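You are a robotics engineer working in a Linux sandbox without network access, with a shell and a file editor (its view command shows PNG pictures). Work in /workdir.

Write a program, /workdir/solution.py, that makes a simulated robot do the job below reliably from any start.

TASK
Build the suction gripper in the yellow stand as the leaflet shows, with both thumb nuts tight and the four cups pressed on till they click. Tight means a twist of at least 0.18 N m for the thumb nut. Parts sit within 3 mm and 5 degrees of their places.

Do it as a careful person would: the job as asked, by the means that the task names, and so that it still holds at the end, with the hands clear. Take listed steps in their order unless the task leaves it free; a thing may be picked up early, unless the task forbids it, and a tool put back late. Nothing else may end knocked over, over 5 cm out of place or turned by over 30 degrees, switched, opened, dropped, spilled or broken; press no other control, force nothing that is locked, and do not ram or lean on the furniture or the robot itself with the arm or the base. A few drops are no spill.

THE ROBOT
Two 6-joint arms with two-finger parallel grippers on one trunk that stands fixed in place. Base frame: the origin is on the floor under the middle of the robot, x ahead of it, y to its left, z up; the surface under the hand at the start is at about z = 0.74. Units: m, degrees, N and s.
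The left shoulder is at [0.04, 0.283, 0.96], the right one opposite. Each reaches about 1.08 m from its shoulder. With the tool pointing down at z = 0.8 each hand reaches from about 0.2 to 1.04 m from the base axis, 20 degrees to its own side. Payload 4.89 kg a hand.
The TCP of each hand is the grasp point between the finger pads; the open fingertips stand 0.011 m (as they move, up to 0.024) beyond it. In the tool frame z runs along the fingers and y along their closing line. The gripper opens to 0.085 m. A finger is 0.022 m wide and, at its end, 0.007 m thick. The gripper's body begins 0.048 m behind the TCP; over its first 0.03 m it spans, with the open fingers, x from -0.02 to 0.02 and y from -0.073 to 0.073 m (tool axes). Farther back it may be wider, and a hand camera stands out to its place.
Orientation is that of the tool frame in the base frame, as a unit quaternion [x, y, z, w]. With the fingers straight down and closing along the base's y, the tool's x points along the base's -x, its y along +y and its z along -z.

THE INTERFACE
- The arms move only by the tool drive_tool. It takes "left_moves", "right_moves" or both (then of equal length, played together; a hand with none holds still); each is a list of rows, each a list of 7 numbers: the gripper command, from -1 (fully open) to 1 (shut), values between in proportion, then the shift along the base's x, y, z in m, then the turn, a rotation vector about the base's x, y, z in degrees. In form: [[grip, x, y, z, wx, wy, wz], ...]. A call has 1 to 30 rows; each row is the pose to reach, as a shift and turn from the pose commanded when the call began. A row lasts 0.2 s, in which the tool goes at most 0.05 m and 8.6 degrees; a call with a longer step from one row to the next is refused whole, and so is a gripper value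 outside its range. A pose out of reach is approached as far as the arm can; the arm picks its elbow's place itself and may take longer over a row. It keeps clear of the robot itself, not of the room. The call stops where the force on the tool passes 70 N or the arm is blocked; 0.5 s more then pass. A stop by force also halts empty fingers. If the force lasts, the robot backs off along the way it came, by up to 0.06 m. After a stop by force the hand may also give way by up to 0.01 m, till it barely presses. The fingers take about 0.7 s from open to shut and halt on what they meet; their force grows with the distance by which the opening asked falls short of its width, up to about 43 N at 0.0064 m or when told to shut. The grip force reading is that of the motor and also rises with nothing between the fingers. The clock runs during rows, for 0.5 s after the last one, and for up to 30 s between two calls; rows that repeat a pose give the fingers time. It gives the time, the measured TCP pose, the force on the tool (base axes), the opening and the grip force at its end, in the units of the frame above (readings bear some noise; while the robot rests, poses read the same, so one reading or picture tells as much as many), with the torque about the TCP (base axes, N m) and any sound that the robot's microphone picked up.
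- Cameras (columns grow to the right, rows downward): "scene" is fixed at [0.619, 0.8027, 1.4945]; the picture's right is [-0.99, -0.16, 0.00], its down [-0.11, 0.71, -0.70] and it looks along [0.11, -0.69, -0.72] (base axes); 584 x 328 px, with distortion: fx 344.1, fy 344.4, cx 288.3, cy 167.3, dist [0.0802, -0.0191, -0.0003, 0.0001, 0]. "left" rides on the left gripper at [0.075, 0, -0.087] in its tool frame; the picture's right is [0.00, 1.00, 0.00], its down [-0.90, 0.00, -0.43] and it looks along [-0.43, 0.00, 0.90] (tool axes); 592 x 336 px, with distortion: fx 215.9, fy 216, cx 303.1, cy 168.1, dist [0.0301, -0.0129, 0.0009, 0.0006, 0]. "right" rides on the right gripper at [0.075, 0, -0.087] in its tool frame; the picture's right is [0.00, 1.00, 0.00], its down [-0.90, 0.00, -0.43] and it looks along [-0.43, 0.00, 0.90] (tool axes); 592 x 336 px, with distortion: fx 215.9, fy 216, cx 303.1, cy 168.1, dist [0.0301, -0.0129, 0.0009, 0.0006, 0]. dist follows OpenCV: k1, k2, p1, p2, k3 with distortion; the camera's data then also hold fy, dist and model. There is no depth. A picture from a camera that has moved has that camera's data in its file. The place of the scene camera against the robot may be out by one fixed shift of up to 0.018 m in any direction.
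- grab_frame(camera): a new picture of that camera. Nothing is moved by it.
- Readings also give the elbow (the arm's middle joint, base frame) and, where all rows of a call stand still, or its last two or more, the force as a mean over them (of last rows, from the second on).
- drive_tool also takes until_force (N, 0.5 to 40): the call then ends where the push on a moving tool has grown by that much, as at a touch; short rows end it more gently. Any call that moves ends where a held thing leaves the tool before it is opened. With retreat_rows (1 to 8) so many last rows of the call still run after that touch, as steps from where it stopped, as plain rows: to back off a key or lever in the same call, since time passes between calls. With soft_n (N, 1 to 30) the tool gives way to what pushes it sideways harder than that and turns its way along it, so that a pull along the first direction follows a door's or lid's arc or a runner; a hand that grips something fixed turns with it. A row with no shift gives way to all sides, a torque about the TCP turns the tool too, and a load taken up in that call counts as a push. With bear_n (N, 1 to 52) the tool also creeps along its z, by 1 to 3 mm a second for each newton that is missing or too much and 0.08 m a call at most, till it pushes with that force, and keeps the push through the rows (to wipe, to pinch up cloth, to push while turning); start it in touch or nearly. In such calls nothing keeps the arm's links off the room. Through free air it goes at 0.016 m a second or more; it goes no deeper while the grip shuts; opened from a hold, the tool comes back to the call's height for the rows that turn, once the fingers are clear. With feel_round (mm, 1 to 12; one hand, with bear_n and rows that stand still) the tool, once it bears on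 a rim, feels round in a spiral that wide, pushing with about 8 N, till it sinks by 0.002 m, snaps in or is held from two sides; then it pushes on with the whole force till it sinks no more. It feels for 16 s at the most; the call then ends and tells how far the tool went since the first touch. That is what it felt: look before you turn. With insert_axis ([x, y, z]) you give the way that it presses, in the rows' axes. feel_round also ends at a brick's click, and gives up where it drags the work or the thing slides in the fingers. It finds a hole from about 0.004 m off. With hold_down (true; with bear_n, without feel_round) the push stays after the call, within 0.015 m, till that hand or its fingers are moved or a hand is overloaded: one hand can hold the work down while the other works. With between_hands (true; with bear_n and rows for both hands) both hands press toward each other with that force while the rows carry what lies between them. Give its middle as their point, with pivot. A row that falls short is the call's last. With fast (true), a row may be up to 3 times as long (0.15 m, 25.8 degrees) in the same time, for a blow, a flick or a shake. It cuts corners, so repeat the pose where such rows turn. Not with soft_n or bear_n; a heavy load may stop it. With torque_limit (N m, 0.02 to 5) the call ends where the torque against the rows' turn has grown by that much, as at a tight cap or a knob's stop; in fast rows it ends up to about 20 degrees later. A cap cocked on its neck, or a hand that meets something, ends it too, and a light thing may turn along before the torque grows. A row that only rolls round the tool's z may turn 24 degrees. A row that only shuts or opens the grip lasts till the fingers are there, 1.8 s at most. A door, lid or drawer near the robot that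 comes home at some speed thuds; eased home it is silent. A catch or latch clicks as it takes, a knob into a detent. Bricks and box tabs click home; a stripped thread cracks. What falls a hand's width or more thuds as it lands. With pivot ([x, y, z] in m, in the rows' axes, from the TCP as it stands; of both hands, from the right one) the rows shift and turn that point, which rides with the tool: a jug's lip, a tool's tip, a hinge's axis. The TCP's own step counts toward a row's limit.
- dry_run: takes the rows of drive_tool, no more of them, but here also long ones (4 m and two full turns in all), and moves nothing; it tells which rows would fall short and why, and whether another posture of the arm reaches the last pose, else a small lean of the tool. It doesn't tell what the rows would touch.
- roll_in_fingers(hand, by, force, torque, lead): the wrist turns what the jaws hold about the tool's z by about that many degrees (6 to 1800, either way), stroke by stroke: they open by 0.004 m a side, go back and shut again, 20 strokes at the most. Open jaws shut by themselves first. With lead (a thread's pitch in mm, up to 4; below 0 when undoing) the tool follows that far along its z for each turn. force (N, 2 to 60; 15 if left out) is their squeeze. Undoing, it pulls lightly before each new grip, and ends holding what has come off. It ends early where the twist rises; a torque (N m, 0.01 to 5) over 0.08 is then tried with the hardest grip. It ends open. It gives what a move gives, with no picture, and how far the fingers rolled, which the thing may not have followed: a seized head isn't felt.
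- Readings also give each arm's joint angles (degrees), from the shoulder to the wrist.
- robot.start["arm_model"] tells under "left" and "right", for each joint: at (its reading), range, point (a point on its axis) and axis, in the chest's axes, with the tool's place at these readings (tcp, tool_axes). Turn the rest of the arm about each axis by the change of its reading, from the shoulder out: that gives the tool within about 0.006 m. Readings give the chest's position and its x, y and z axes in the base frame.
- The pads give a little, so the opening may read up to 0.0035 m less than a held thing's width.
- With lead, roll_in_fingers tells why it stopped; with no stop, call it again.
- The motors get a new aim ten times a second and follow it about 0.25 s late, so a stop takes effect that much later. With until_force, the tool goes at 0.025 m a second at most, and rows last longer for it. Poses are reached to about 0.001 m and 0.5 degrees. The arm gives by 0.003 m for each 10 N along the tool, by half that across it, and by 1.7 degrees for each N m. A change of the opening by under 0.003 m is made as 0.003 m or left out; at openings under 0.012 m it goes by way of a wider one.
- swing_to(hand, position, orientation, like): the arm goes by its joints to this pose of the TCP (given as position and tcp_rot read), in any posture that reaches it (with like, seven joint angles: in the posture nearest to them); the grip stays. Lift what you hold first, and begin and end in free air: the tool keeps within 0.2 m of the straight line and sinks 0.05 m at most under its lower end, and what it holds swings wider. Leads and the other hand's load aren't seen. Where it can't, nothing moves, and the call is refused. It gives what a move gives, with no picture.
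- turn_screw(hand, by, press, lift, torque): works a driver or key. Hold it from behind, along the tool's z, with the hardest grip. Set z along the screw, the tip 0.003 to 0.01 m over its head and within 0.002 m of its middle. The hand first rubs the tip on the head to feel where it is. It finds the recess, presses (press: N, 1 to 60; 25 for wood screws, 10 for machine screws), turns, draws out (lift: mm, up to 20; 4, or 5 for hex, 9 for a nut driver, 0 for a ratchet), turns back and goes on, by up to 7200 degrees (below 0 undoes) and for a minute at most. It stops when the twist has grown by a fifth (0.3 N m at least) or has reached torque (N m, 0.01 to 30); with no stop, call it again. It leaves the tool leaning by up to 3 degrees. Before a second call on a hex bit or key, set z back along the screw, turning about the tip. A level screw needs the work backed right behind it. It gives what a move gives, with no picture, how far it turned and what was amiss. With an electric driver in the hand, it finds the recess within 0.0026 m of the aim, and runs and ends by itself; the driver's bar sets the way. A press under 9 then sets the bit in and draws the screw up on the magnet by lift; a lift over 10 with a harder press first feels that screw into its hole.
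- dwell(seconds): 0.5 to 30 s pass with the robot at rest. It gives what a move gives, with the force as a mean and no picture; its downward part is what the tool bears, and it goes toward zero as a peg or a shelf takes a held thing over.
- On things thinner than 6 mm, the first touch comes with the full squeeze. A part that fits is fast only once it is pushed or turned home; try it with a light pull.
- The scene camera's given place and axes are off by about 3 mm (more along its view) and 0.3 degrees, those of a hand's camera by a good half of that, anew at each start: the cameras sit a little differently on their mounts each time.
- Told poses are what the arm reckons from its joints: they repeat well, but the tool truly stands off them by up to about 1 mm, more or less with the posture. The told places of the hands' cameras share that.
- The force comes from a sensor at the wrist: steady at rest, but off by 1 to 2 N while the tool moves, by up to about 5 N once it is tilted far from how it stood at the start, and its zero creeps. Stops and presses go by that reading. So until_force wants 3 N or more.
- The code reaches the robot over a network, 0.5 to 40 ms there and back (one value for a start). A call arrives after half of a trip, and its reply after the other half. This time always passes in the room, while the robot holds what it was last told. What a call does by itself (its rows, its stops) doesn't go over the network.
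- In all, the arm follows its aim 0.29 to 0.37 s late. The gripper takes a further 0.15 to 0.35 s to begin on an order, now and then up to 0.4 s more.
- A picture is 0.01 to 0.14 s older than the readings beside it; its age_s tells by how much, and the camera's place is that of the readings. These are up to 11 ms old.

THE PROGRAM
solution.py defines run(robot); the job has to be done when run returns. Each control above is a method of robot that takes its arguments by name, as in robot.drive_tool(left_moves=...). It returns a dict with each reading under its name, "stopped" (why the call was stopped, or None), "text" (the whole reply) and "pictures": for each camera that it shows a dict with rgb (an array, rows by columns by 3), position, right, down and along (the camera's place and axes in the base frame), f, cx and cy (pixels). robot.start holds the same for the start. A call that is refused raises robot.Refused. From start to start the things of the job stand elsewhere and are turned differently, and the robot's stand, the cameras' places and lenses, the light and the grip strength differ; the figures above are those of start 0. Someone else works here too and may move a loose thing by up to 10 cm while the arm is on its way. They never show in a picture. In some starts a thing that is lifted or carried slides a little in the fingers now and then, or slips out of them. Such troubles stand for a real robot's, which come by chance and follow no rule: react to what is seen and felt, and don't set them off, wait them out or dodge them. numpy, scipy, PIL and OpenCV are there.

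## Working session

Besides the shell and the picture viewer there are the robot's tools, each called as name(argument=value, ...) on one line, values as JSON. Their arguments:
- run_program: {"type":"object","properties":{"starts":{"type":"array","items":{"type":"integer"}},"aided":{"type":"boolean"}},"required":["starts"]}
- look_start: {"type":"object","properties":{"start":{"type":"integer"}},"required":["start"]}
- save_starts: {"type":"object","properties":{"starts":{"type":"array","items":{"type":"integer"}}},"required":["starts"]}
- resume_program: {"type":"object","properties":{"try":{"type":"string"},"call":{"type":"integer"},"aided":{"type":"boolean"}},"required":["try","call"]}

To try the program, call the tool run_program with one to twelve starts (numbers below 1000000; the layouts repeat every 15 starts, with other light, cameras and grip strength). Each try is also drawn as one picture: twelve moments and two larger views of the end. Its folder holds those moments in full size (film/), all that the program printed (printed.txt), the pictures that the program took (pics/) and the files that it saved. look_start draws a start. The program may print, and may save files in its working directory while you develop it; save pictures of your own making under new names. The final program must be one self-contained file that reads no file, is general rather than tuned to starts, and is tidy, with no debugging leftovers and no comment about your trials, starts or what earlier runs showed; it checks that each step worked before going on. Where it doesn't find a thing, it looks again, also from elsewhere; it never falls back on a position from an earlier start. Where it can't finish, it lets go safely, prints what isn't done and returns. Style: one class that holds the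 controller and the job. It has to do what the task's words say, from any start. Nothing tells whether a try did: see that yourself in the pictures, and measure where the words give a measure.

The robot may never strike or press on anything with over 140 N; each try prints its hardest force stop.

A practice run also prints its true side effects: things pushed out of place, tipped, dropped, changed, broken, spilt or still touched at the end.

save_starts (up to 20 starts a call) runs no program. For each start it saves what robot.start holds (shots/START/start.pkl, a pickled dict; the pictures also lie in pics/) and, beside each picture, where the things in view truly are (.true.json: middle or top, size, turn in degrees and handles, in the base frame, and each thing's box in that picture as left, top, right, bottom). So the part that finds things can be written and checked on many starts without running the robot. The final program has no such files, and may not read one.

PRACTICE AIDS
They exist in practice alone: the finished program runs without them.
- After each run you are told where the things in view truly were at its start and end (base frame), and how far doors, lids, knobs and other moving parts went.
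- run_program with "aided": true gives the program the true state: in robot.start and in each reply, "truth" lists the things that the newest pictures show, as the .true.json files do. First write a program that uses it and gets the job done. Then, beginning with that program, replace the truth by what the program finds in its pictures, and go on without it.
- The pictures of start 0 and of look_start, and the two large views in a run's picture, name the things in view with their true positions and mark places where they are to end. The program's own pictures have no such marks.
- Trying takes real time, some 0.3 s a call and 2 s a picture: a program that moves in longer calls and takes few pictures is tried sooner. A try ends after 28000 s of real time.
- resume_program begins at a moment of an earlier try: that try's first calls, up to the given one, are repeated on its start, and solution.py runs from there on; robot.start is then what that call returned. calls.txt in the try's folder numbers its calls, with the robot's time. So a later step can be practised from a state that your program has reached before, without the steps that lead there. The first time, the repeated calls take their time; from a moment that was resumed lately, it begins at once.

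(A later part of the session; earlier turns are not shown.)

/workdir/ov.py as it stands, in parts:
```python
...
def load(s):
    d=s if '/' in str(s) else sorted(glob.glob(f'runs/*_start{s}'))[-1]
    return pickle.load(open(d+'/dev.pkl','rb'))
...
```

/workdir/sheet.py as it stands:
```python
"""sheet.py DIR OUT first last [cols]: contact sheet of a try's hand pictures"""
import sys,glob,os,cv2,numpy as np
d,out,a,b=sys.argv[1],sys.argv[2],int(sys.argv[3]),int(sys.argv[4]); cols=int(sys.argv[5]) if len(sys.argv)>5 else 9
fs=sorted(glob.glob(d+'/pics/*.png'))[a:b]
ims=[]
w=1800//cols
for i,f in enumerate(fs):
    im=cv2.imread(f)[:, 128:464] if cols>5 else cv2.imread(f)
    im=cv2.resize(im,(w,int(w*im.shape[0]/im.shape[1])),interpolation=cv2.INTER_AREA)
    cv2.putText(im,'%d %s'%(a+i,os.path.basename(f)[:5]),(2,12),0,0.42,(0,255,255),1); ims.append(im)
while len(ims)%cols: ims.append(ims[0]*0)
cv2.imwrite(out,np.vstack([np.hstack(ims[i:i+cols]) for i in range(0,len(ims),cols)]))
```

run_program(starts=[412,413,414,415,416,417,418,419,420,421,422,423])

```text
start 412: the program ran to its end; ended at 965 s after 372 calls; force stops 0; side effects: none; picture: runs/052_start412/film.png
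truly, at the start (base frame, m): ejector housing middle [0.96, 0.266, 0.777], turned 88.0 degrees; ejector cartridge middle [0.72, -0.098, 0.759], turned 84.0 degrees; ejector cartridge middle [0.781, 0.091, 0.759], turned 54.0 degrees; silencer middle [0.944, 0.112, 0.759], turned -15.0 degrees; gasket middle [0.851, 0.438, 0.756], turned -70.0 degrees; cup bar middle [0.72, 0.153, 0.756], turned 92.0 degrees; bronze strainer middle [0.773, 0.133, 0.75], turned 40.0 degrees; bronze strainer middle [0.831, 0.191, 0.758], turned -92.0 degrees; bronze strainer middle [1.049, -0.155, 0.75], turned -105.0 degrees; bronze strainer middle [0.801, -0.006, 0.75], turned -99.0 degrees; thumb nut middle [0.748, 0.544, 0.753], turned -121.0 degrees; thumb nut middle [0.699, 0.343, 0.753], turned 108.0 degrees; bellows cup middle [0.728, -0.046, 0.76], turned -66.0 degrees; bellows cup middle [0.856, -0.253, 0.76], turned 16.0 degrees; bellows cup middle [0.94, 0.05, 0.76], turned 146.0 degrees; bellows cup middle [0.751, -0.183, 0.76], turned 163.0 degrees
truly, at the end (base frame, m): ejector housing middle [0.85, 0.16, 0.789], turned 90.0 degrees; gasket middle [0.85, 0.16, 0.794], turned -90.0 degrees; cup bar middle [0.85, 0.161, 0.812], turned 90.0 degrees; bronze strainer middle [0.85, 0.194, 0.83], turned -12.0 degrees; bronze strainer middle [0.851, 0.058, 0.83], turned -120.0 degrees; bronze strainer middle [0.851, 0.126, 0.83], turned -115.0 degrees; thumb nut middle [0.85, 0.228, 0.827], turned -163.0 degrees; thumb nut middle [0.85, 0.092, 0.827], turned 76.0 degrees; bellows cup middle [0.85, 0.195, 0.839], turned -83.0 degrees; bellows cup middle [0.851, 0.059, 0.839], turned 76.0 degrees; bellows cup middle [0.85, 0.263, 0.839], turned 90.0 degrees; bellows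 cup middle [0.851, 0.127, 0.839], turned 126.0 degrees; gasket rest middle [0.851, 0.438, 0.747], turned -70.0 degrees; medium green post middle [0.865, -0.592, 0.782], turned -90.0 degrees; orange plug middle [0.695, 0.752, 0.747], turned 171.0 degrees

start 413: the program ran to its end; ended at 930 s after 365 calls; force stops 0; side effects: none; picture: runs/052_start413/film.png
truly, at the start (base frame, m): ejector housing middle [0.911, 0.271, 0.777], turned -103.0 degrees; ejector cartridge middle [0.661, 0.016, 0.759], turned -67.0 degrees; ejector cartridge middle [0.812, -0.286, 0.759], turned 4.0 degrees; silencer middle [0.849, -0.15, 0.759], turned -153.0 degrees; gasket middle [0.815, 0.275, 0.756], turned -90.0 degrees; cup bar middle [0.71, 0.184, 0.756], turned -104.0 degrees; bronze strainer middle [0.944, -0.056, 0.75], turned 125.0 degrees; bronze strainer middle [0.966, 0.142, 0.75], turned 156.0 degrees; bronze strainer middle [0.992, -0.311, 0.75], turned 37.0 degrees; bronze strainer middle [0.829, -0.032, 0.758], turned -41.0 degrees; thumb nut middle [0.707, 0.396, 0.753], turned -6.0 degrees; thumb nut middle [1.007, 0.267, 0.753], turned -125.0 degrees; bellows cup middle [0.652, -0.258, 0.76], turned -47.0 degrees; bellows cup middle [0.782, -0.16, 0.76], turned -83.0 degrees; bellows cup middle [0.779, -0.379, 0.76], turned -170.0 degrees; bellows cup middle [0.759, -0.271, 0.76], turned 67.0 degrees
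truly, at the end (base frame, m): ejector housing middle [0.85, 0.009, 0.789], turned -90.0 degrees; gasket middle [0.85, 0.01, 0.794], turned -90.0 degrees; cup bar middle [0.85, 0.01, 0.812], turned -90.0 degrees; bronze strainer middle [0.85, 0.045, 0.83], turned 141.0 degrees; bronze strainer middle [0.85, 0.112, 0.83], turned -99.0 degrees; bronze strainer middle [0.85, -0.091, 0.83], turned -54.0 degrees; bronze strainer middle [0.85, -0.024, 0.83], turned -11.0 degrees; thumb nut middle [0.85, 0.077, 0.827], turned -35.0 degrees; thumb nut middle [0.85, -0.059, 0.827], turned -153.0 degrees; bellows cup middle [0.85, 0.044, 0.839], turned -47.0 degrees; bellows cup middle [0.85, 0.112, 0.839], turned -162.0 degrees; bellows cup middle [0.85, -0.092, 0.839], turned -97.0 degrees; bellows cup middle [0.85, -0.024, 0.839], turned 125.0 degrees; orange plug middle [0.695, 0.602, 0.747], turned 171.0 degrees; green plug middle [0.66, 0.672, 0.747], turned 171.0 degrees; black plug middle [0.765, 0.597, 0.747], turned 171.0 degrees

start 414: the program ran to its end; ended at 904 s after 355 calls; force stops 0; side effects: none; picture: runs/052_start414/film.png
truly, at the start (base frame, m): ejector housing middle [0.998, 0.337, 0.777], turned -166.0 degrees; ejector cartridge middle [0.97, -0.099, 0.759], turned -154.0 degrees; ejector cartridge middle [0.731, -0.133, 0.759], turned -20.0 degrees; silencer middle [0.786, -0.303, 0.759], turned -110.0 degrees; gasket middle [0.844, 0.297, 0.756], turned -78.0 degrees; cup bar middle [0.668, 0.021, 0.756], turned -94.0 degrees; bronze strainer middle [0.774, 0.013, 0.75], turned -146.0 degrees; bronze strainer middle [0.873, -0.394, 0.75], turned 131.0 degrees; bronze strainer middle [0.993, -0.32, 0.75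], turned -87.0 degrees; bronze strainer middle [0.783, -0.151, 0.75], turned 151.0 degrees; thumb nut middle [0.687, 0.244, 0.753], turned -171.0 degrees; thumb nut middle [0.681, 0.197, 0.753], turned -6.0 degrees; bellows cup middle [0.914, -0.127, 0.76], turned 29.0 degrees; bellows cup middle [0.73, -0.224, 0.76], turned -10.0 degrees; bellows cup middle [0.947, -0.023, 0.76], turned 77.0 degrees; bellows cup middle [0.707, -0.294, 0.76], turned 23.0 degrees
truly, at the end (base frame, m): ejector housing middle [0.85, 0.009, 0.789], turned 90.0 degrees; gasket middle [0.85, 0.01, 0.794], turned -90.0 degrees; cup bar middle [0.85, 0.01, 0.812], turned -90.0 degrees; bronze strainer middle [0.85, 0.112, 0.83], turned 154.0 degrees; bronze strainer middle [0.85, -0.024, 0.83], turned 2.0 degrees; bronze strainer middle [0.85, 0.044, 0.83], turned 149.0 degrees; thumb nut middle [0.85, 0.077, 0.827], turned 145.0 degrees; thumb nut middle [0.85, -0.059, 0.827], turned -37.0 degrees; bellows cup middle [0.85, 0.044, 0.839], turned 100.0 degrees; bellows cup middle [0.85, -0.024, 0.839], turned 64.0 degrees; bellows cup middle [0.85, 0.112, 0.839], turned 18.0 degrees; bellows cup middle [0.85, -0.092, 0.839], turned 99.0 degrees; gasket rest middle [0.845, 0.297, 0.747], turned -78.0 degrees

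start 415: the program ran to its end; ended at 892 s after 365 calls; force stops 0; side effects: none; picture: runs/052_start415/film.png
truly, at the start (base frame, m): ejector housing middle [0.927, 0.457, 0.777], turned -87.0 degrees; ejector cartridge middle [0.737, -0.083, 0.759], turned 76.0 degrees; ejector cartridge middle [0.968, 0.234, 0.759], turned -142.0 degrees; silencer middle [0.965, 0.12, 0.759], turned 116.0 degrees; gasket middle [0.758, 0.454, 0.756], turned -112.0 degrees; cup bar middle [0.707, 0.204, 0.756], turned 74.0 degrees; bronze strainer middle [0.769, -0.188, 0.75], turned 11.0 degrees; bronze strainer middle [0.754, -0.156, 0.75], turned 97.0 degrees; bronze strainer middle [0.978, 0.069, 0.75], turned -93.0 degrees; bronze strainer middle [0.666, -0.12, 0.75], turned 127.0 degrees; thumb nut middle [1.056, 0.495, 0.753], turned 139.0 degrees; thumb nut middle [0.783, 0.631, 0.753], turned 77.0 degrees; bellows cup middle [0.665, 0.004, 0.76], turned 99.0 degrees; bellows cup middle [0.663, -0.067, 0.76], turned -52.0 degrees; bellows cup middle [0.758, 0.008, 0.76], turned 136.0 degrees; bellows cup middle [0.791, -0.073, 0.76], turned -75.0 degrees
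truly, at the end (base frame, m): ejector housing middle [0.85, 0.209, 0.789], turned -90.0 degrees; gasket middle [0.85, 0.209, 0.794], turned -90.0 degrees; cup bar middle [0.85, 0.209, 0.812], turned 90.0 degrees; bronze strainer middle [0.849, 0.107, 0.83], turned -34.0 degrees; bronze strainer middle [0.85, 0.174, 0.83], turned 97.0 degrees; thumb nut middle [0.85, 0.141, 0.827], turned 108.0 degrees; thumb nut middle [0.85, 0.277, 0.827], turned 49.0 degrees; bellows cup middle [0.85, 0.243, 0.839], turned 90.0 degrees; bellows cup middle [0.85, 0.175, 0.839], turned -72.0 degrees; bellows cup middle [0.851, 0.311, 0.839], turned 127.0 degrees; bellows cup middle [0.85, 0.107, 0.839], turned -77.0 degrees; gasket rest middle [0.758, 0.454, 0.747], turned -112.0 degrees; medium green post middle [0.865, -0.542, 0.782], turned -90.0 degrees; short red post middle [0.865, -0.608, 0.77], turned -90.0 degrees

start 416: the program ran to its end; ended at 949 s after 393 calls; force stops 0; side effects: none; picture: runs/052_start416/film.png
truly, at the start (base frame, m): ejector housing middle [0.97, 0.363, 0.777], turned 38.0 degrees; ejector cartridge middle [0.734, -0.283, 0.759], turned -171.0 degrees; ejector cartridge middle [0.976, -0.181, 0.759], turned -162.0 degrees; silencer middle [1.05, -0.286, 0.759], turned -51.0 degrees; gasket middle [0.822, 0.278, 0.756], turned -103.0 degrees; cup bar middle [0.723, 0.023, 0.756], turned -92.0 degrees; bronze strainer middle [0.662, -0.014, 0.75], turned 54.0 degrees; bronze strainer middle [0.73, -0.225, 0.75], turned 56.0 degrees; bronze strainer middle [0.869, -0.139, 0.75], turned -81.0 degrees; bronze strainer middle [0.655, -0.125, 0.75], turned -80.0 degrees; thumb nut middle [0.9, 0.127, 0.753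], turned -140.0 degrees; thumb nut middle [0.701, 0.237, 0.753], turned -43.0 degrees; bellows cup middle [0.637, 0.14, 0.76], turned -103.0 degrees; bellows cup middle [0.805, -0.14, 0.76], turned -143.0 degrees; bellows cup middle [0.666, -0.291, 0.76], turned -148.0 degrees; bellows cup middle [0.956, -0.109, 0.76], turned -49.0 degrees
truly, at the end (base frame, m): ejector housing middle [0.85, 0.009, 0.789], turned -90.0 degrees; gasket middle [0.85, 0.01, 0.794], turned -90.0 degrees; cup bar middle [0.85, 0.01, 0.812], turned -90.0 degrees; bronze strainer middle [0.85, 0.112, 0.83], turned 24.0 degrees; bronze strainer middle [0.851, -0.024, 0.83], turned -79.0 degrees; bronze strainer middle [0.85, 0.044, 0.83], turned -80.0 degrees; thumb nut middle [0.85, -0.059, 0.827], turned -174.0 degrees; thumb nut middle [0.85, 0.077, 0.827], turned -72.0 degrees; bellows cup middle [0.85, 0.112, 0.839], turned -121.0 degrees; bellows cup middle [0.85, -0.024, 0.839], turned -91.0 degrees; bellows cup middle [0.85, -0.092, 0.839], turned -71.0 degrees; bellows cup middle [0.85, 0.044, 0.839], turned 14.0 degrees; gasket rest middle [0.823, 0.279, 0.747], turned -103.0 degrees

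start 417: the program ran to its end; ended at 1262 s after 543 calls; force stops 0; side effects: none; picture: runs/052_start417/film.png
truly, at the start (base frame, m): ejector housing middle [0.956, 0.303, 0.777], turned 121.0 degrees; ejector cartridge middle [1.028, -0.36, 0.759], turned -16.0 degrees; ejector cartridge middle [1.032, -0.186, 0.759], turned 128.0 degrees; silencer middle [0.775, -0.247, 0.759], turned 119.0 degrees; gasket middle [0.832, 0.298, 0.756], turned -86.0 degrees; cup bar middle [0.695, 0.202, 0.756], turned 103.0 degrees; bronze strainer middle [0.86, 0.032, 0.758], turned -75.0 degrees; bronze strainer middle [0.713, -0.198, 0.75], turned 163.0 degrees; bronze strainer middle [1.043, -0.279, 0.75], turned -134.0 degrees; bronze strainer middle [0.794, 0.042, 0.75], turned 148.0 degrees; thumb nut middle [0.807, 0.427, 0.753], turned -141.0 degrees; thumb nut middle [0.737, 0.037, 0.753], turned 71.0 degrees; bellows cup middle [0.714, -0.087, 0.76], turned -114.0 degrees; bellows cup middle [0.995, 0.033, 0.76], turned -118.0 degrees; bellows cup middle [0.734, -0.334, 0.76], turned -114.0 degrees; bellows cup middle [0.64, -0.323, 0.76], turned -49.0 degrees
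truly, at the end (base frame, m): ejector housing middle [0.85, 0.01, 0.789], turned 90.0 degrees; gasket middle [0.85, 0.009, 0.794], turned -90.0 degrees; cup bar middle [0.85, 0.01, 0.812], turned 90.0 degrees; bronze strainer middle [0.849, 0.112, 0.83], turned 27.0 degrees; bronze strainer middle [0.85, -0.024, 0.83], turned -151.0 degrees; bronze strainer middle [0.85, -0.093, 0.83], turned 137.0 degrees; bronze strainer middle [0.849, 0.044, 0.83], turned 58.0 degrees; thumb nut middle [0.85, 0.078, 0.827], turned -165.0 degrees; thumb nut middle [0.85, -0.058, 0.827], turned 58.0 degrees; bellows cup middle [0.85, 0.044, 0.839], turned -117.0 degrees; bellows cup middle [0.849, 0.112, 0.839], turned -90.0 degrees; bellows cup middle [0.85, -0.092, 0.839], turned -37.0 degrees; bellows cup middle [0.85, -0.024, 0.839], turned -77.0 degrees; orange plug middle [0.695, 0.602, 0.747], turned 171.0 degrees; green plug middle [0.66, 0.672, 0.747], turned 171.0 degrees; black plug middle [0.765, 0.597, 0.747], turned 171.0 degrees

start 418: the program ran to its end; ended at 868 s after 345 calls; force stops 0; side effects: none; picture: runs/052_start418/film.png
truly, at the start (base frame, m): ejector housing middle [0.701, 0.261, 0.777], turned 97.0 degrees; ejector cartridge middle [1.002, -0.272, 0.759], turned 1.0 degrees; ejector cartridge middle [0.948, -0.285, 0.759], turned 62.0 degrees; silencer middle [0.73, 0.066, 0.759], turned 125.0 degrees; gasket middle [0.844, 0.346, 0.756], turned -78.0 degrees; cup bar middle [0.961, 0.07, 0.756], turned -101.0 degrees; bronze strainer middle [0.747, -0.005, 0.75], turned 153.0 degrees; bronze strainer middle [0.799, -0.059, 0.75], turned 123.0 degrees; bronze strainer middle [0.813, -0.267, 0.75], turned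 7.0 degrees; bronze strainer middle [0.861, -0.293, 0.75], turned 110.0 degrees; thumb nut middle [0.717, 0.387, 0.753], turned -86.0 degrees; thumb nut middle [0.854, 0.486, 0.753], turned 123.0 degrees; bellows cup middle [0.671, 0.115, 0.76], turned -132.0 degrees; bellows cup middle [0.664, -0.071, 0.76], turned 90.0 degrees; bellows cup middle [0.734, -0.063, 0.76], turned 64.0 degrees; bellows cup middle [0.994, -0.21, 0.76], turned -79.0 degrees
truly, at the end (base frame, m): ejector housing middle [0.85, 0.11, 0.789], turned 90.0 degrees; gasket middle [0.85, 0.111, 0.794], turned -90.0 degrees; cup bar middle [0.85, 0.111, 0.812], turned -90.0 degrees; bronze strainer middle [0.85, 0.145, 0.83], turned 123.0 degrees; bronze strainer middle [0.85, 0.076, 0.83], turned 82.0 degrees; bronze strainer middle [0.85, 0.008, 0.83], turned -160.0 degrees; thumb nut middle [0.85, 0.042, 0.827], turned -117.0 degrees; thumb nut middle [0.85, 0.178, 0.827], turned 96.0 degrees; bellows cup middle [0.85, 0.213, 0.839], turned -147.0 degrees; bellows cup middle [0.85, 0.077, 0.839], turned 60.0 degrees; bellows cup middle [0.85, 0.145, 0.839], turned 19.0 degrees; bellows cup middle [0.85, 0.009, 0.839], turned -38.0 degrees; orange plug middle [0.695, 0.703, 0.747], turned 171.0 degrees; gasket rest middle [0.845, 0.346, 0.747], turned -78.0 degrees; black plug middle [0.765, 0.698, 0.747], turned 171.0 degrees; green plug middle [0.66, 0.773, 0.747], turned 171.0 degrees

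start 419: the program ran to its end; ended at 981 s after 398 calls; force stops 0; side effects: none; picture: runs/052_start419/film.png
truly, at the start (base frame, m): ejector housing middle [0.931, 0.251, 0.777], turned 119.0 degrees; ejector cartridge middle [0.776, -0.223, 0.759], turned 25.0 degrees; ejector cartridge middle [0.78, 0.172, 0.759], turned 148.0 degrees; silencer middle [0.951, 0.111, 0.759], turned -141.0 degrees; gasket middle [0.756, 0.404, 0.756], turned -116.0 degrees; cup bar middle [0.717, 0.171, 0.756], turned -91.0 degrees; bronze strainer middle [0.776, -0.14, 0.75], turned 75.0 degrees; bronze strainer middle [0.976, -0.214, 0.75], turned -159.0 degrees; bronze strainer middle [0.855, 0.101, 0.758], turned 102.0 degrees; bronze strainer middle [0.656, -0.168, 0.75], turned -129.0 degrees; thumb nut middle [0.659, 0.106, 0.753], turned -91.0 degrees; thumb nut middle [0.655, 0.316, 0.753], turned -140.0 degrees; bellows cup middle [0.717, -0.037, 0.76], turned 21.0 degrees; bellows cup middle [0.954, 0.025, 0.76], turned -137.0 degrees; bellows cup middle [0.8, -0.038, 0.76], turned -13.0 degrees; bellows cup middle [0.786, -0.295, 0.76], turned -103.0 degrees
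truly, at the end (base frame, m): ejector housing middle [0.85, 0.11, 0.789], turned 90.0 degrees; gasket middle [0.85, 0.109, 0.794], turned -90.0 degrees; cup bar middle [0.851, 0.11, 0.812], turned -90.0 degrees; bronze strainer middle [0.851, 0.145, 0.83], turned 16.0 degrees; bronze strainer middle [0.852, 0.008, 0.83], turned -84.0 degrees; bronze strainer middle [0.851, 0.076, 0.83], turned -143.0 degrees; thumb nut middle [0.85, 0.042, 0.827], turned -122.0 degrees; thumb nut middle [0.85, 0.178, 0.827], turned -168.0 degrees; bellows cup middle [0.851, 0.144, 0.839], turned 7.0 degrees; bellows cup middle [0.85, 0.212, 0.839], turned -129.0 degrees; bellows cup middle [0.851, 0.076, 0.839], turned 34.0 degrees; bellows cup middle [0.851, 0.008, 0.839], turned -30.0 degrees; gasket rest middle [0.756, 0.404, 0.747], turned -116.0 degrees; orange plug middle [0.695, 0.702, 0.747], turned 171.0 degrees; black plug middle [0.765, 0.697, 0.747], turned 171.0 degrees; green plug middle [0.66, 0.772, 0.747], turned 171.0 degrees

start 420: the program ran to its end; ended at 1237 s after 515 calls; force stops 0; side effects: none; picture: runs/052_start420/film.png
truly, at the start (base frame, m): ejector housing middle [0.906, 0.318, 0.777], turned 86.0 degrees; ejector cartridge middle [0.963, 0.034, 0.759], turned 144.0 degrees; ejector cartridge middle [0.721, -0.079, 0.759], turned 118.0 degrees; silencer middle [0.987, -0.103, 0.759], turned -165.0 degrees; gasket middle [0.783, 0.418, 0.756], turned -96.0 degrees; cup bar middle [0.717, 0.091, 0.756], turned 89.0 degrees; bronze strainer middle [0.789, -0.291, 0.75], turned 144.0 degrees; bronze strainer middle [0.939, 0.159, 0.75], turned 27.0 degrees; bronze strainer middle [0.679, -0.147, 0.75], turned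 10.0 degrees; bronze strainer middle [0.867, -0.044, 0.75], turned 15.0 degrees; thumb nut middle [0.904, 0.486, 0.753], turned -138.0 degrees; thumb nut middle [1.008, 0.217, 0.753], turned 132.0 degrees; bellows cup middle [0.638, 0.125, 0.76], turned 144.0 degrees; bellows cup middle [0.656, -0.066, 0.76], turned -85.0 degrees; bellows cup middle [0.787, -0.083, 0.76], turned 50.0 degrees; bellows cup middle [0.764, -0.188, 0.76], turned -42.0 degrees
truly, at the end (base frame, m): ejector housing middle [0.85, 0.109, 0.789], turned 90.0 degrees; gasket middle [0.85, 0.109, 0.794], turned -90.0 degrees; cup bar middle [0.85, 0.109, 0.812], turned 90.0 degrees; bronze strainer middle [0.85, 0.007, 0.83], turned -125.0 degrees; bronze strainer middle [0.85, 0.076, 0.83], turned 8.0 degrees; thumb nut middle [0.85, 0.041, 0.827], turned 87.0 degrees; bellows cup middle [0.85, 0.211, 0.839], turned 142.0 degrees; bellows cup middle [0.85, 0.143, 0.839], turned 163.0 degrees; bellows cup middle [0.85, 0.075, 0.839], turned 20.0 degrees; bellows cup middle [0.85, 0.007, 0.839], turned -74.0 degrees; gasket rest middle [0.784, 0.418, 0.747], turned -96.0 degrees; orange plug middle [0.695, 0.702, 0.747], turned 171.0 degrees; black plug middle [0.765, 0.697, 0.747], turned 171.0 degrees

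start 421: the program ran to its end; ended at 946 s after 397 calls; force stops 0; side effects: none; picture: runs/052_start421/film.png
truly, at the start (base frame, m): ejector housing middle [0.916, 0.337, 0.777], turned 105.0 degrees; ejector cartridge middle [0.69, -0.36, 0.759], turned 7.0 degrees; ejector cartridge middle [0.895, -0.241, 0.764], turned -2.0 degrees; silencer middle [0.732, -0.133, 0.759], turned 72.0 degrees; gasket middle [0.766, 0.291, 0.756], turned -111.0 degrees; cup bar middle [0.668, 0.1, 0.756], turned -89.0 degrees; bronze strainer middle [0.88, 0.202, 0.75], turned -56.0 degrees; bronze strainer middle [0.867, 0.066, 0.758], turned -33.0 degrees; bronze strainer middle [0.934, -0.069, 0.75], turned 147.0 degrees; bronze strainer middle [0.987, -0.145, 0.75], turned 87.0 degrees; thumb nut middle [0.676, 0.302, 0.753], turned -131.0 degrees; thumb nut middle [0.996, 0.125, 0.753], turned 133.0 degrees; bellows cup middle [0.715, -0.289, 0.76], turned -24.0 degrees; bellows cup middle [0.68, -0.102, 0.76], turned -176.0 degrees; bellows cup middle [1.0, -0.051, 0.76], turned 98.0 degrees; bellows cup middle [0.675, -0.228, 0.76], turned 178.0 degrees
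truly, at the end (base frame, m): ejector housing middle [0.85, 0.059, 0.789], turned 90.0 degrees; gasket middle [0.85, 0.059, 0.794], turned -90.0 degrees; cup bar middle [0.85, 0.059, 0.812], turned -90.0 degrees; bronze strainer middle [0.85, 0.093, 0.83], turned -26.0 degrees; bronze strainer middle [0.849, 0.026, 0.83], turned -139.0 degrees; bronze strainer middle [0.849, -0.043, 0.83], turned 162.0 degrees; thumb nut middle [0.85, 0.127, 0.827], turned -157.0 degrees; thumb nut middle [0.85, -0.009, 0.827], turned 106.0 degrees; bellows cup middle [0.849, -0.043, 0.839], turned 50.0 degrees; bellows cup middle [0.85, 0.093, 0.839], turned -177.0 degrees; bellows cup middle [0.851, 0.161, 0.839], turned 87.0 degrees; bellows cup middle [0.849, 0.025, 0.839], turned 127.0 degrees; gasket rest middle [0.767, 0.29, 0.747], turned -111.0 degrees

start 422: the program ran to its end; ended at 934 s after 374 calls; force stops 0; side effects: none; picture: runs/052_start422/film.png
truly, at the start (base frame, m): ejector housing middle [0.948, 0.313, 0.777], turned -74.0 degrees; ejector cartridge middle [0.692, -0.26, 0.759], turned -122.0 degrees; ejector cartridge middle [0.797, -0.244, 0.759], turned 44.0 degrees; silencer middle [1.013, -0.002, 0.759], turned -12.0 degrees; gasket middle [0.808, 0.263, 0.756], turned -99.0 degrees; cup bar middle [0.713, 0.042, 0.756], turned -90.0 degrees; bronze strainer middle [0.944, 0.033, 0.75], turned -40.0 degrees; bronze strainer middle [1.042, -0.291, 0.75], turned -93.0 degrees; bronze strainer middle [0.765, -0.079, 0.75], turned -51.0 degrees; bronze strainer middle [0.915, -0.148, 0.75], turned -104.0 degrees; thumb nut middle [0.669, 0.272, 0.753], turned 6.0 degrees; thumb nut middle [0.724, 0.201, 0.753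], turned 23.0 degrees; bellows cup middle [0.78, -0.39, 0.76], turned 55.0 degrees; bellows cup middle [0.775, 0.0, 0.76], turned 87.0 degrees; bellows cup middle [0.641, 0.055, 0.76], turned -176.0 degrees; bellows cup middle [0.786, -0.185, 0.76], turned 84.0 degrees
truly, at the end (base frame, m): ejector housing middle [0.85, 0.01, 0.789], turned -90.0 degrees; gasket middle [0.85, 0.01, 0.794], turned -90.0 degrees; cup bar middle [0.85, 0.011, 0.812], turned -90.0 degrees; bronze strainer middle [0.852, 0.113, 0.83], turned 35.0 degrees; bronze strainer middle [0.85, -0.091, 0.83], turned 169.0 degrees; bronze strainer middle [0.851, 0.045, 0.83], turned -97.0 degrees; bronze strainer middle [0.851, -0.023, 0.83], turned -101.0 degrees; thumb nut middle [0.85, 0.078, 0.827], turned -22.0 degrees; thumb nut middle [0.85, -0.058, 0.827], turned -8.0 degrees; bellows cup middle [0.85, -0.091, 0.839], turned 127.0 degrees; bellows cup middle [0.851, 0.045, 0.839], turned 14.0 degrees; bellows cup middle [0.851, 0.113, 0.839], turned 157.0 degrees; bellows cup middle [0.85, -0.023, 0.839], turned 161.0 degrees; orange plug middle [0.695, 0.602, 0.747], turned 171.0 degrees; green plug middle [0.66, 0.672, 0.747], turned 171.0 degrees; black plug middle [0.765, 0.597, 0.747], turned 171.0 degrees

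start 423: the program ran to its end; ended at 943 s after 377 calls; force stops 0; side effects: none; picture: runs/052_start423/film.png
truly, at the start (base frame, m): ejector housing middle [0.952, 0.283, 0.777], turned 92.0 degrees; ejector cartridge middle [0.778, -0.382, 0.759], turned 139.0 degrees; ejector cartridge middle [0.702, -0.325, 0.759], turned -61.0 degrees; silencer middle [0.77, 0.06, 0.759], turned -70.0 degrees; gasket middle [0.764, 0.305, 0.756], turned -84.0 degrees; cup bar middle [0.692, 0.018, 0.756], turned -81.0 degrees; bronze strainer middle [0.947, -0.066, 0.75], turned 99.0 degrees; bronze strainer middle [0.707, -0.267, 0.75], turned -98.0 degrees; bronze strainer middle [0.844, 0.03, 0.758], turned 120.0 degrees; bronze strainer middle [0.782, -0.245, 0.75], turned 125.0 degrees; thumb nut middle [0.657, 0.299, 0.753], turned -109.0 degrees; thumb nut middle [0.685, 0.193, 0.753], turned -80.0 degrees; bellows cup middle [1.017, -0.221, 0.76], turned -23.0 degrees; bellows cup middle [0.942, -0.126, 0.76], turned 121.0 degrees; bellows cup middle [0.776, -0.183, 0.76], turned 101.0 degrees; bellows cup middle [0.666, -0.209, 0.76], turned 176.0 degrees
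truly, at the end (base frame, m): ejector housing middle [0.85, 0.01, 0.789], turned 90.0 degrees; gasket middle [0.85, 0.01, 0.794], turned -89.0 degrees; cup bar middle [0.85, 0.01, 0.812], turned -90.0 degrees; bronze strainer middle [0.85, 0.045, 0.83], turned 114.0 degrees; bronze strainer middle [0.85, -0.092, 0.83], turned -23.0 degrees; bronze strainer middle [0.85, 0.112, 0.83], turned 45.0 degrees; bronze strainer middle [0.85, -0.023, 0.83], turned 125.0 degrees; thumb nut middle [0.85, 0.078, 0.827], turned -136.0 degrees; thumb nut middle [0.85, -0.058, 0.827], turned -120.0 degrees; bellows cup middle [0.85, -0.092, 0.839], turned 24.0 degrees; bellows cup middle [0.849, 0.112, 0.839], turned -177.0 degrees; bellows cup middle [0.85, 0.044, 0.839], turned 71.0 degrees; bellows cup middle [0.85, -0.024, 0.839], turned -133.0 degrees; gasket rest middle [0.764, 0.306, 0.747], turned -84.0 degrees
```

```bash
cd /workdir; cat runs/052_start4*/printed.txt | wc -c; for s in 412 413 414 415 416 417 418 419 420 421 422 423; do echo -n "$s: pics $(ls runs/052_start$s/pics | grep -c png) rolls $(grep -c roll_in runs/052_start$s/calls.txt); "; done; python3 sheet.py runs/052_start417 pics/a.png 11 200 16; python3 sheet.py runs/052_start420 pics/b.png 11 200 16; cmp solution.py runs/052_start423/solution.py && cp solution.py final_052.py
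```

```text
0
412: pics 101 rolls 8; 413: pics 99 rolls 8; 414: pics 99 rolls 8; 415: pics 96 rolls 8; 416: pics 106 rolls 8; 417: pics 156 rolls 8; 418: pics 97 rolls 8; 419: pics 110 rolls 8; 420: pics 156 rolls 8; 421: pics 102 rolls 10; 422: pics 104 rolls 8; 423: pics 104 rolls 8; 
```

View /workdir/pics/a.png

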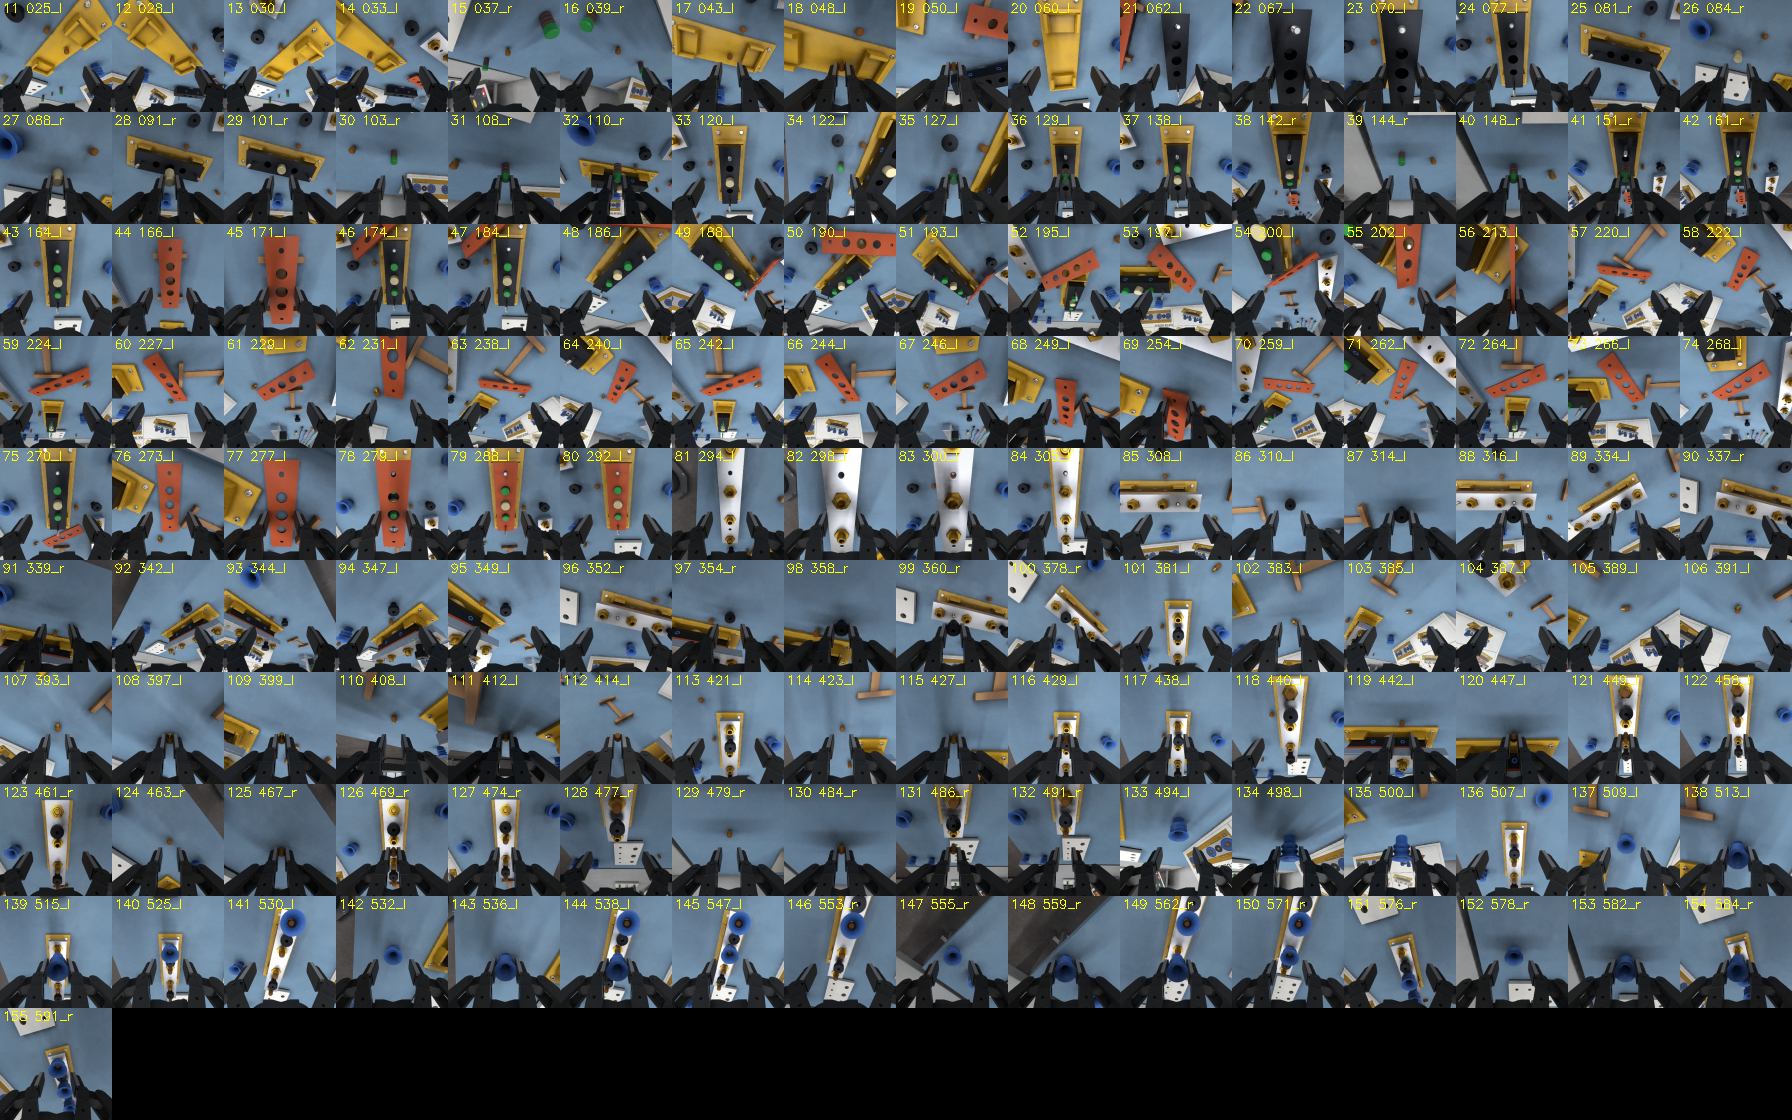

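View /workdir/pics/b.png

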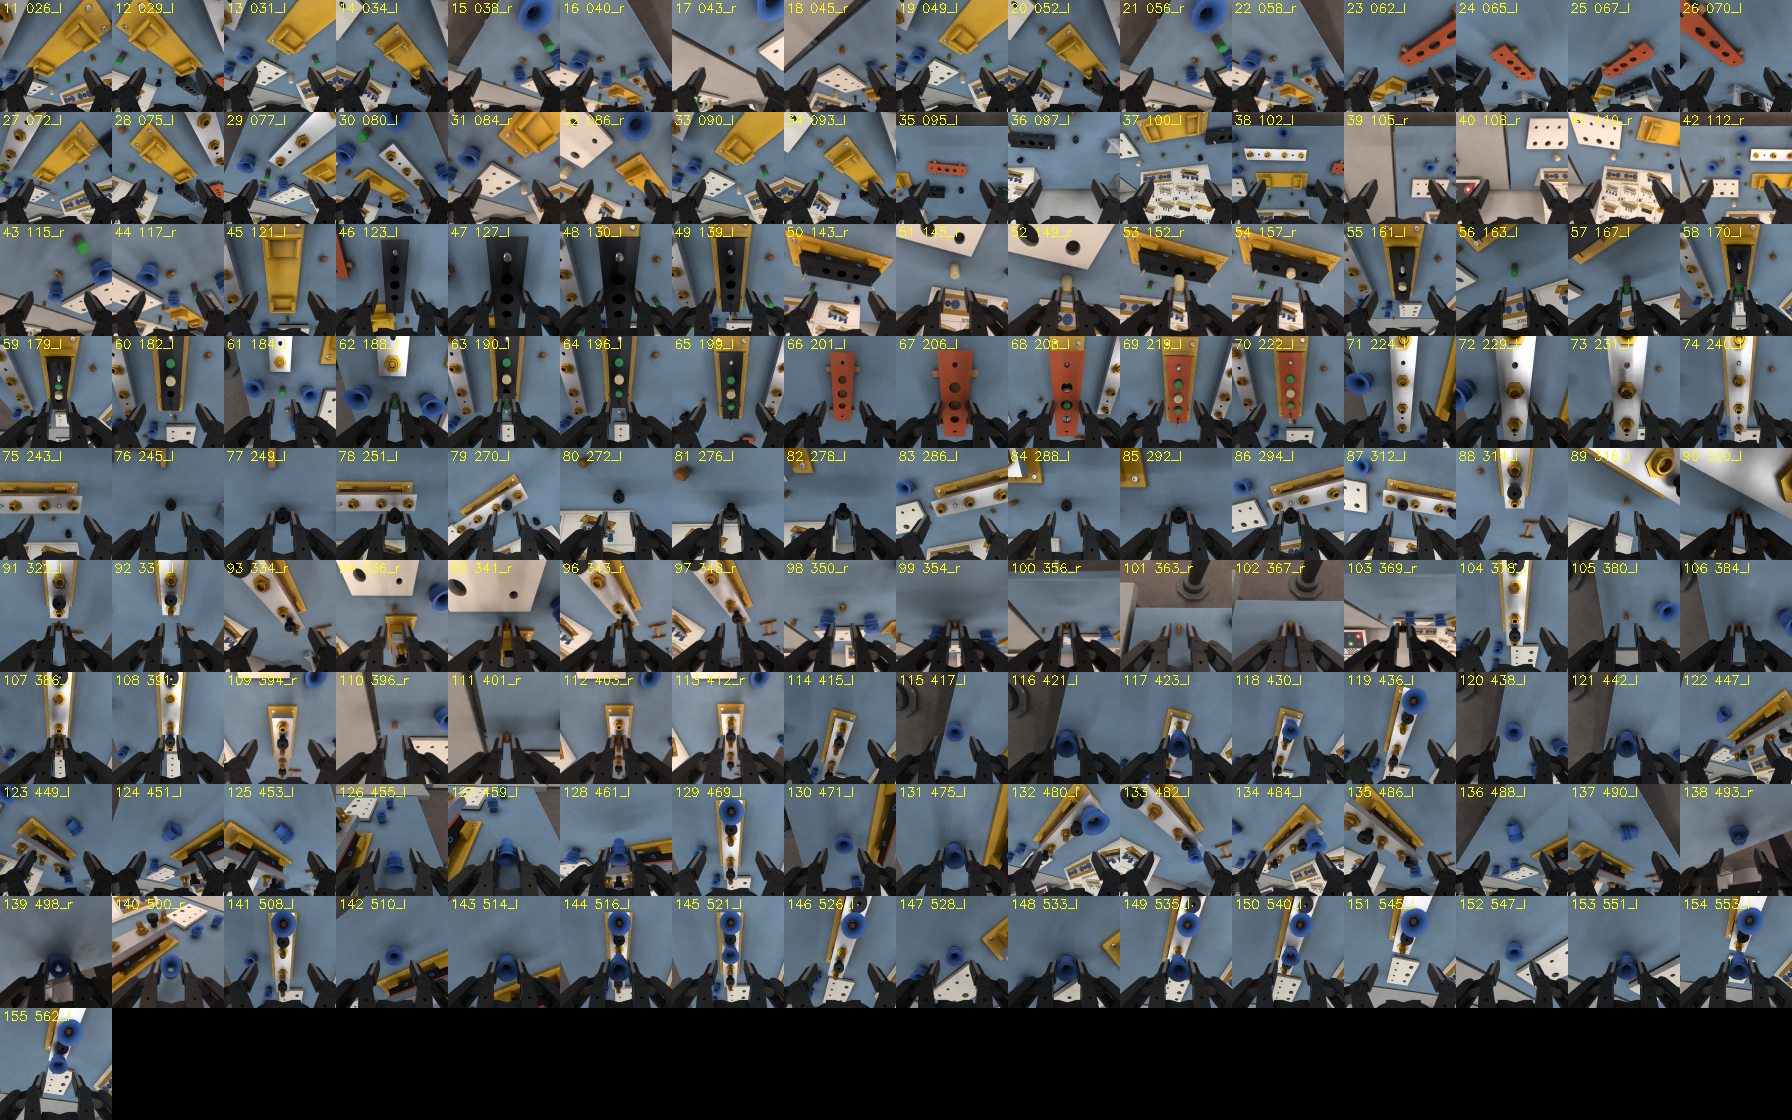

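```bash
cd /workdir && python3 - <<'E'
import glob,cv2,numpy as np,os,json
ims=[]
for run,idx in (('420',[43,44,98,99,100,101]),('417',[45,46,47])):
  fs=sorted(glob.glob(f'runs/052_start{run}/pics/*.png'))
  for i in idx:
    im=cv2.imread(fs[i]); j=json.load(open(fs[i][:-4]+'.json'))
    print(run,i,os.path.basename(fs[i]),np.round(j['position'],3),np.round(j['along'],2))
    cv2.putText(im,f'{run} {i}',(2,16),0,0.6,(0,255,255),1); ims.append(im)
cv2.imwrite('pics/a.png',np.vstack([np.hstack(ims[i:i+3]) for i in range(0,9,3)]))
E
awk '$4=="grab_frame"{n++; if(n+2>=44 && n+2<=48) printf "pic %d = call %s t=%s\n", n+2,$1,$2}' runs/052_start417/calls.txt; sed -n 143,160p runs/052_start417/calls.txt | awk '{printf "%s:%s:%s ", $1,$2,substr($4,1,1)}'
```

```text
420 43 115_right.png [ 0.673 -0.068  0.87 ] [ 0.46 -0.55 -0.7 ]
420 44 117_right.png [ 0.673 -0.231  0.871] [ 0.46  0.55 -0.7 ]
420 98 350_right.png [ 0.622 -0.143  0.852] [ 0.82 -0.05 -0.57]
420 99 354_right.png [ 0.623 -0.144  0.806] [ 0.82 -0.04 -0.56]
420 100 356_right.png [ 0.556 -0.208  0.851] [ 0.82 -0.   -0.57]
420 101 363_right.png [ 0.688 -0.21   0.928] [-0.24  0.   -0.97]
417 45 171_left.png [0.828 0.372 0.862] [ 0.03 -0.42 -0.91]
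417 46 174_left.png [0.852 0.085 0.956] [-0.01 -0.42 -0.91]
417 47 184_left.png [0.847 0.085 0.945] [ 0.   -0.44 -0.9 ]
pic 44 = call 139 t=240.8
pic 45 = call 143 t=245.8
pic 46 = call 146 t=250.4
pic 47 = call 155 t=263.3
pic 48 = call 157 t=265.8
143:245.8:g 144:248.9:d 145:250.4:d 146:250.4:g 147:251.5:d 148:252.5:d 149:253.5:d 150:254.6:d 151:255.6:d 152:260.6:d 153:261.9:d 154:263.3:d 155:263.3:g 156:265.8:d 157:265.8:g 158:269.5:d 159:269.5:g 160:273.3:d 
```

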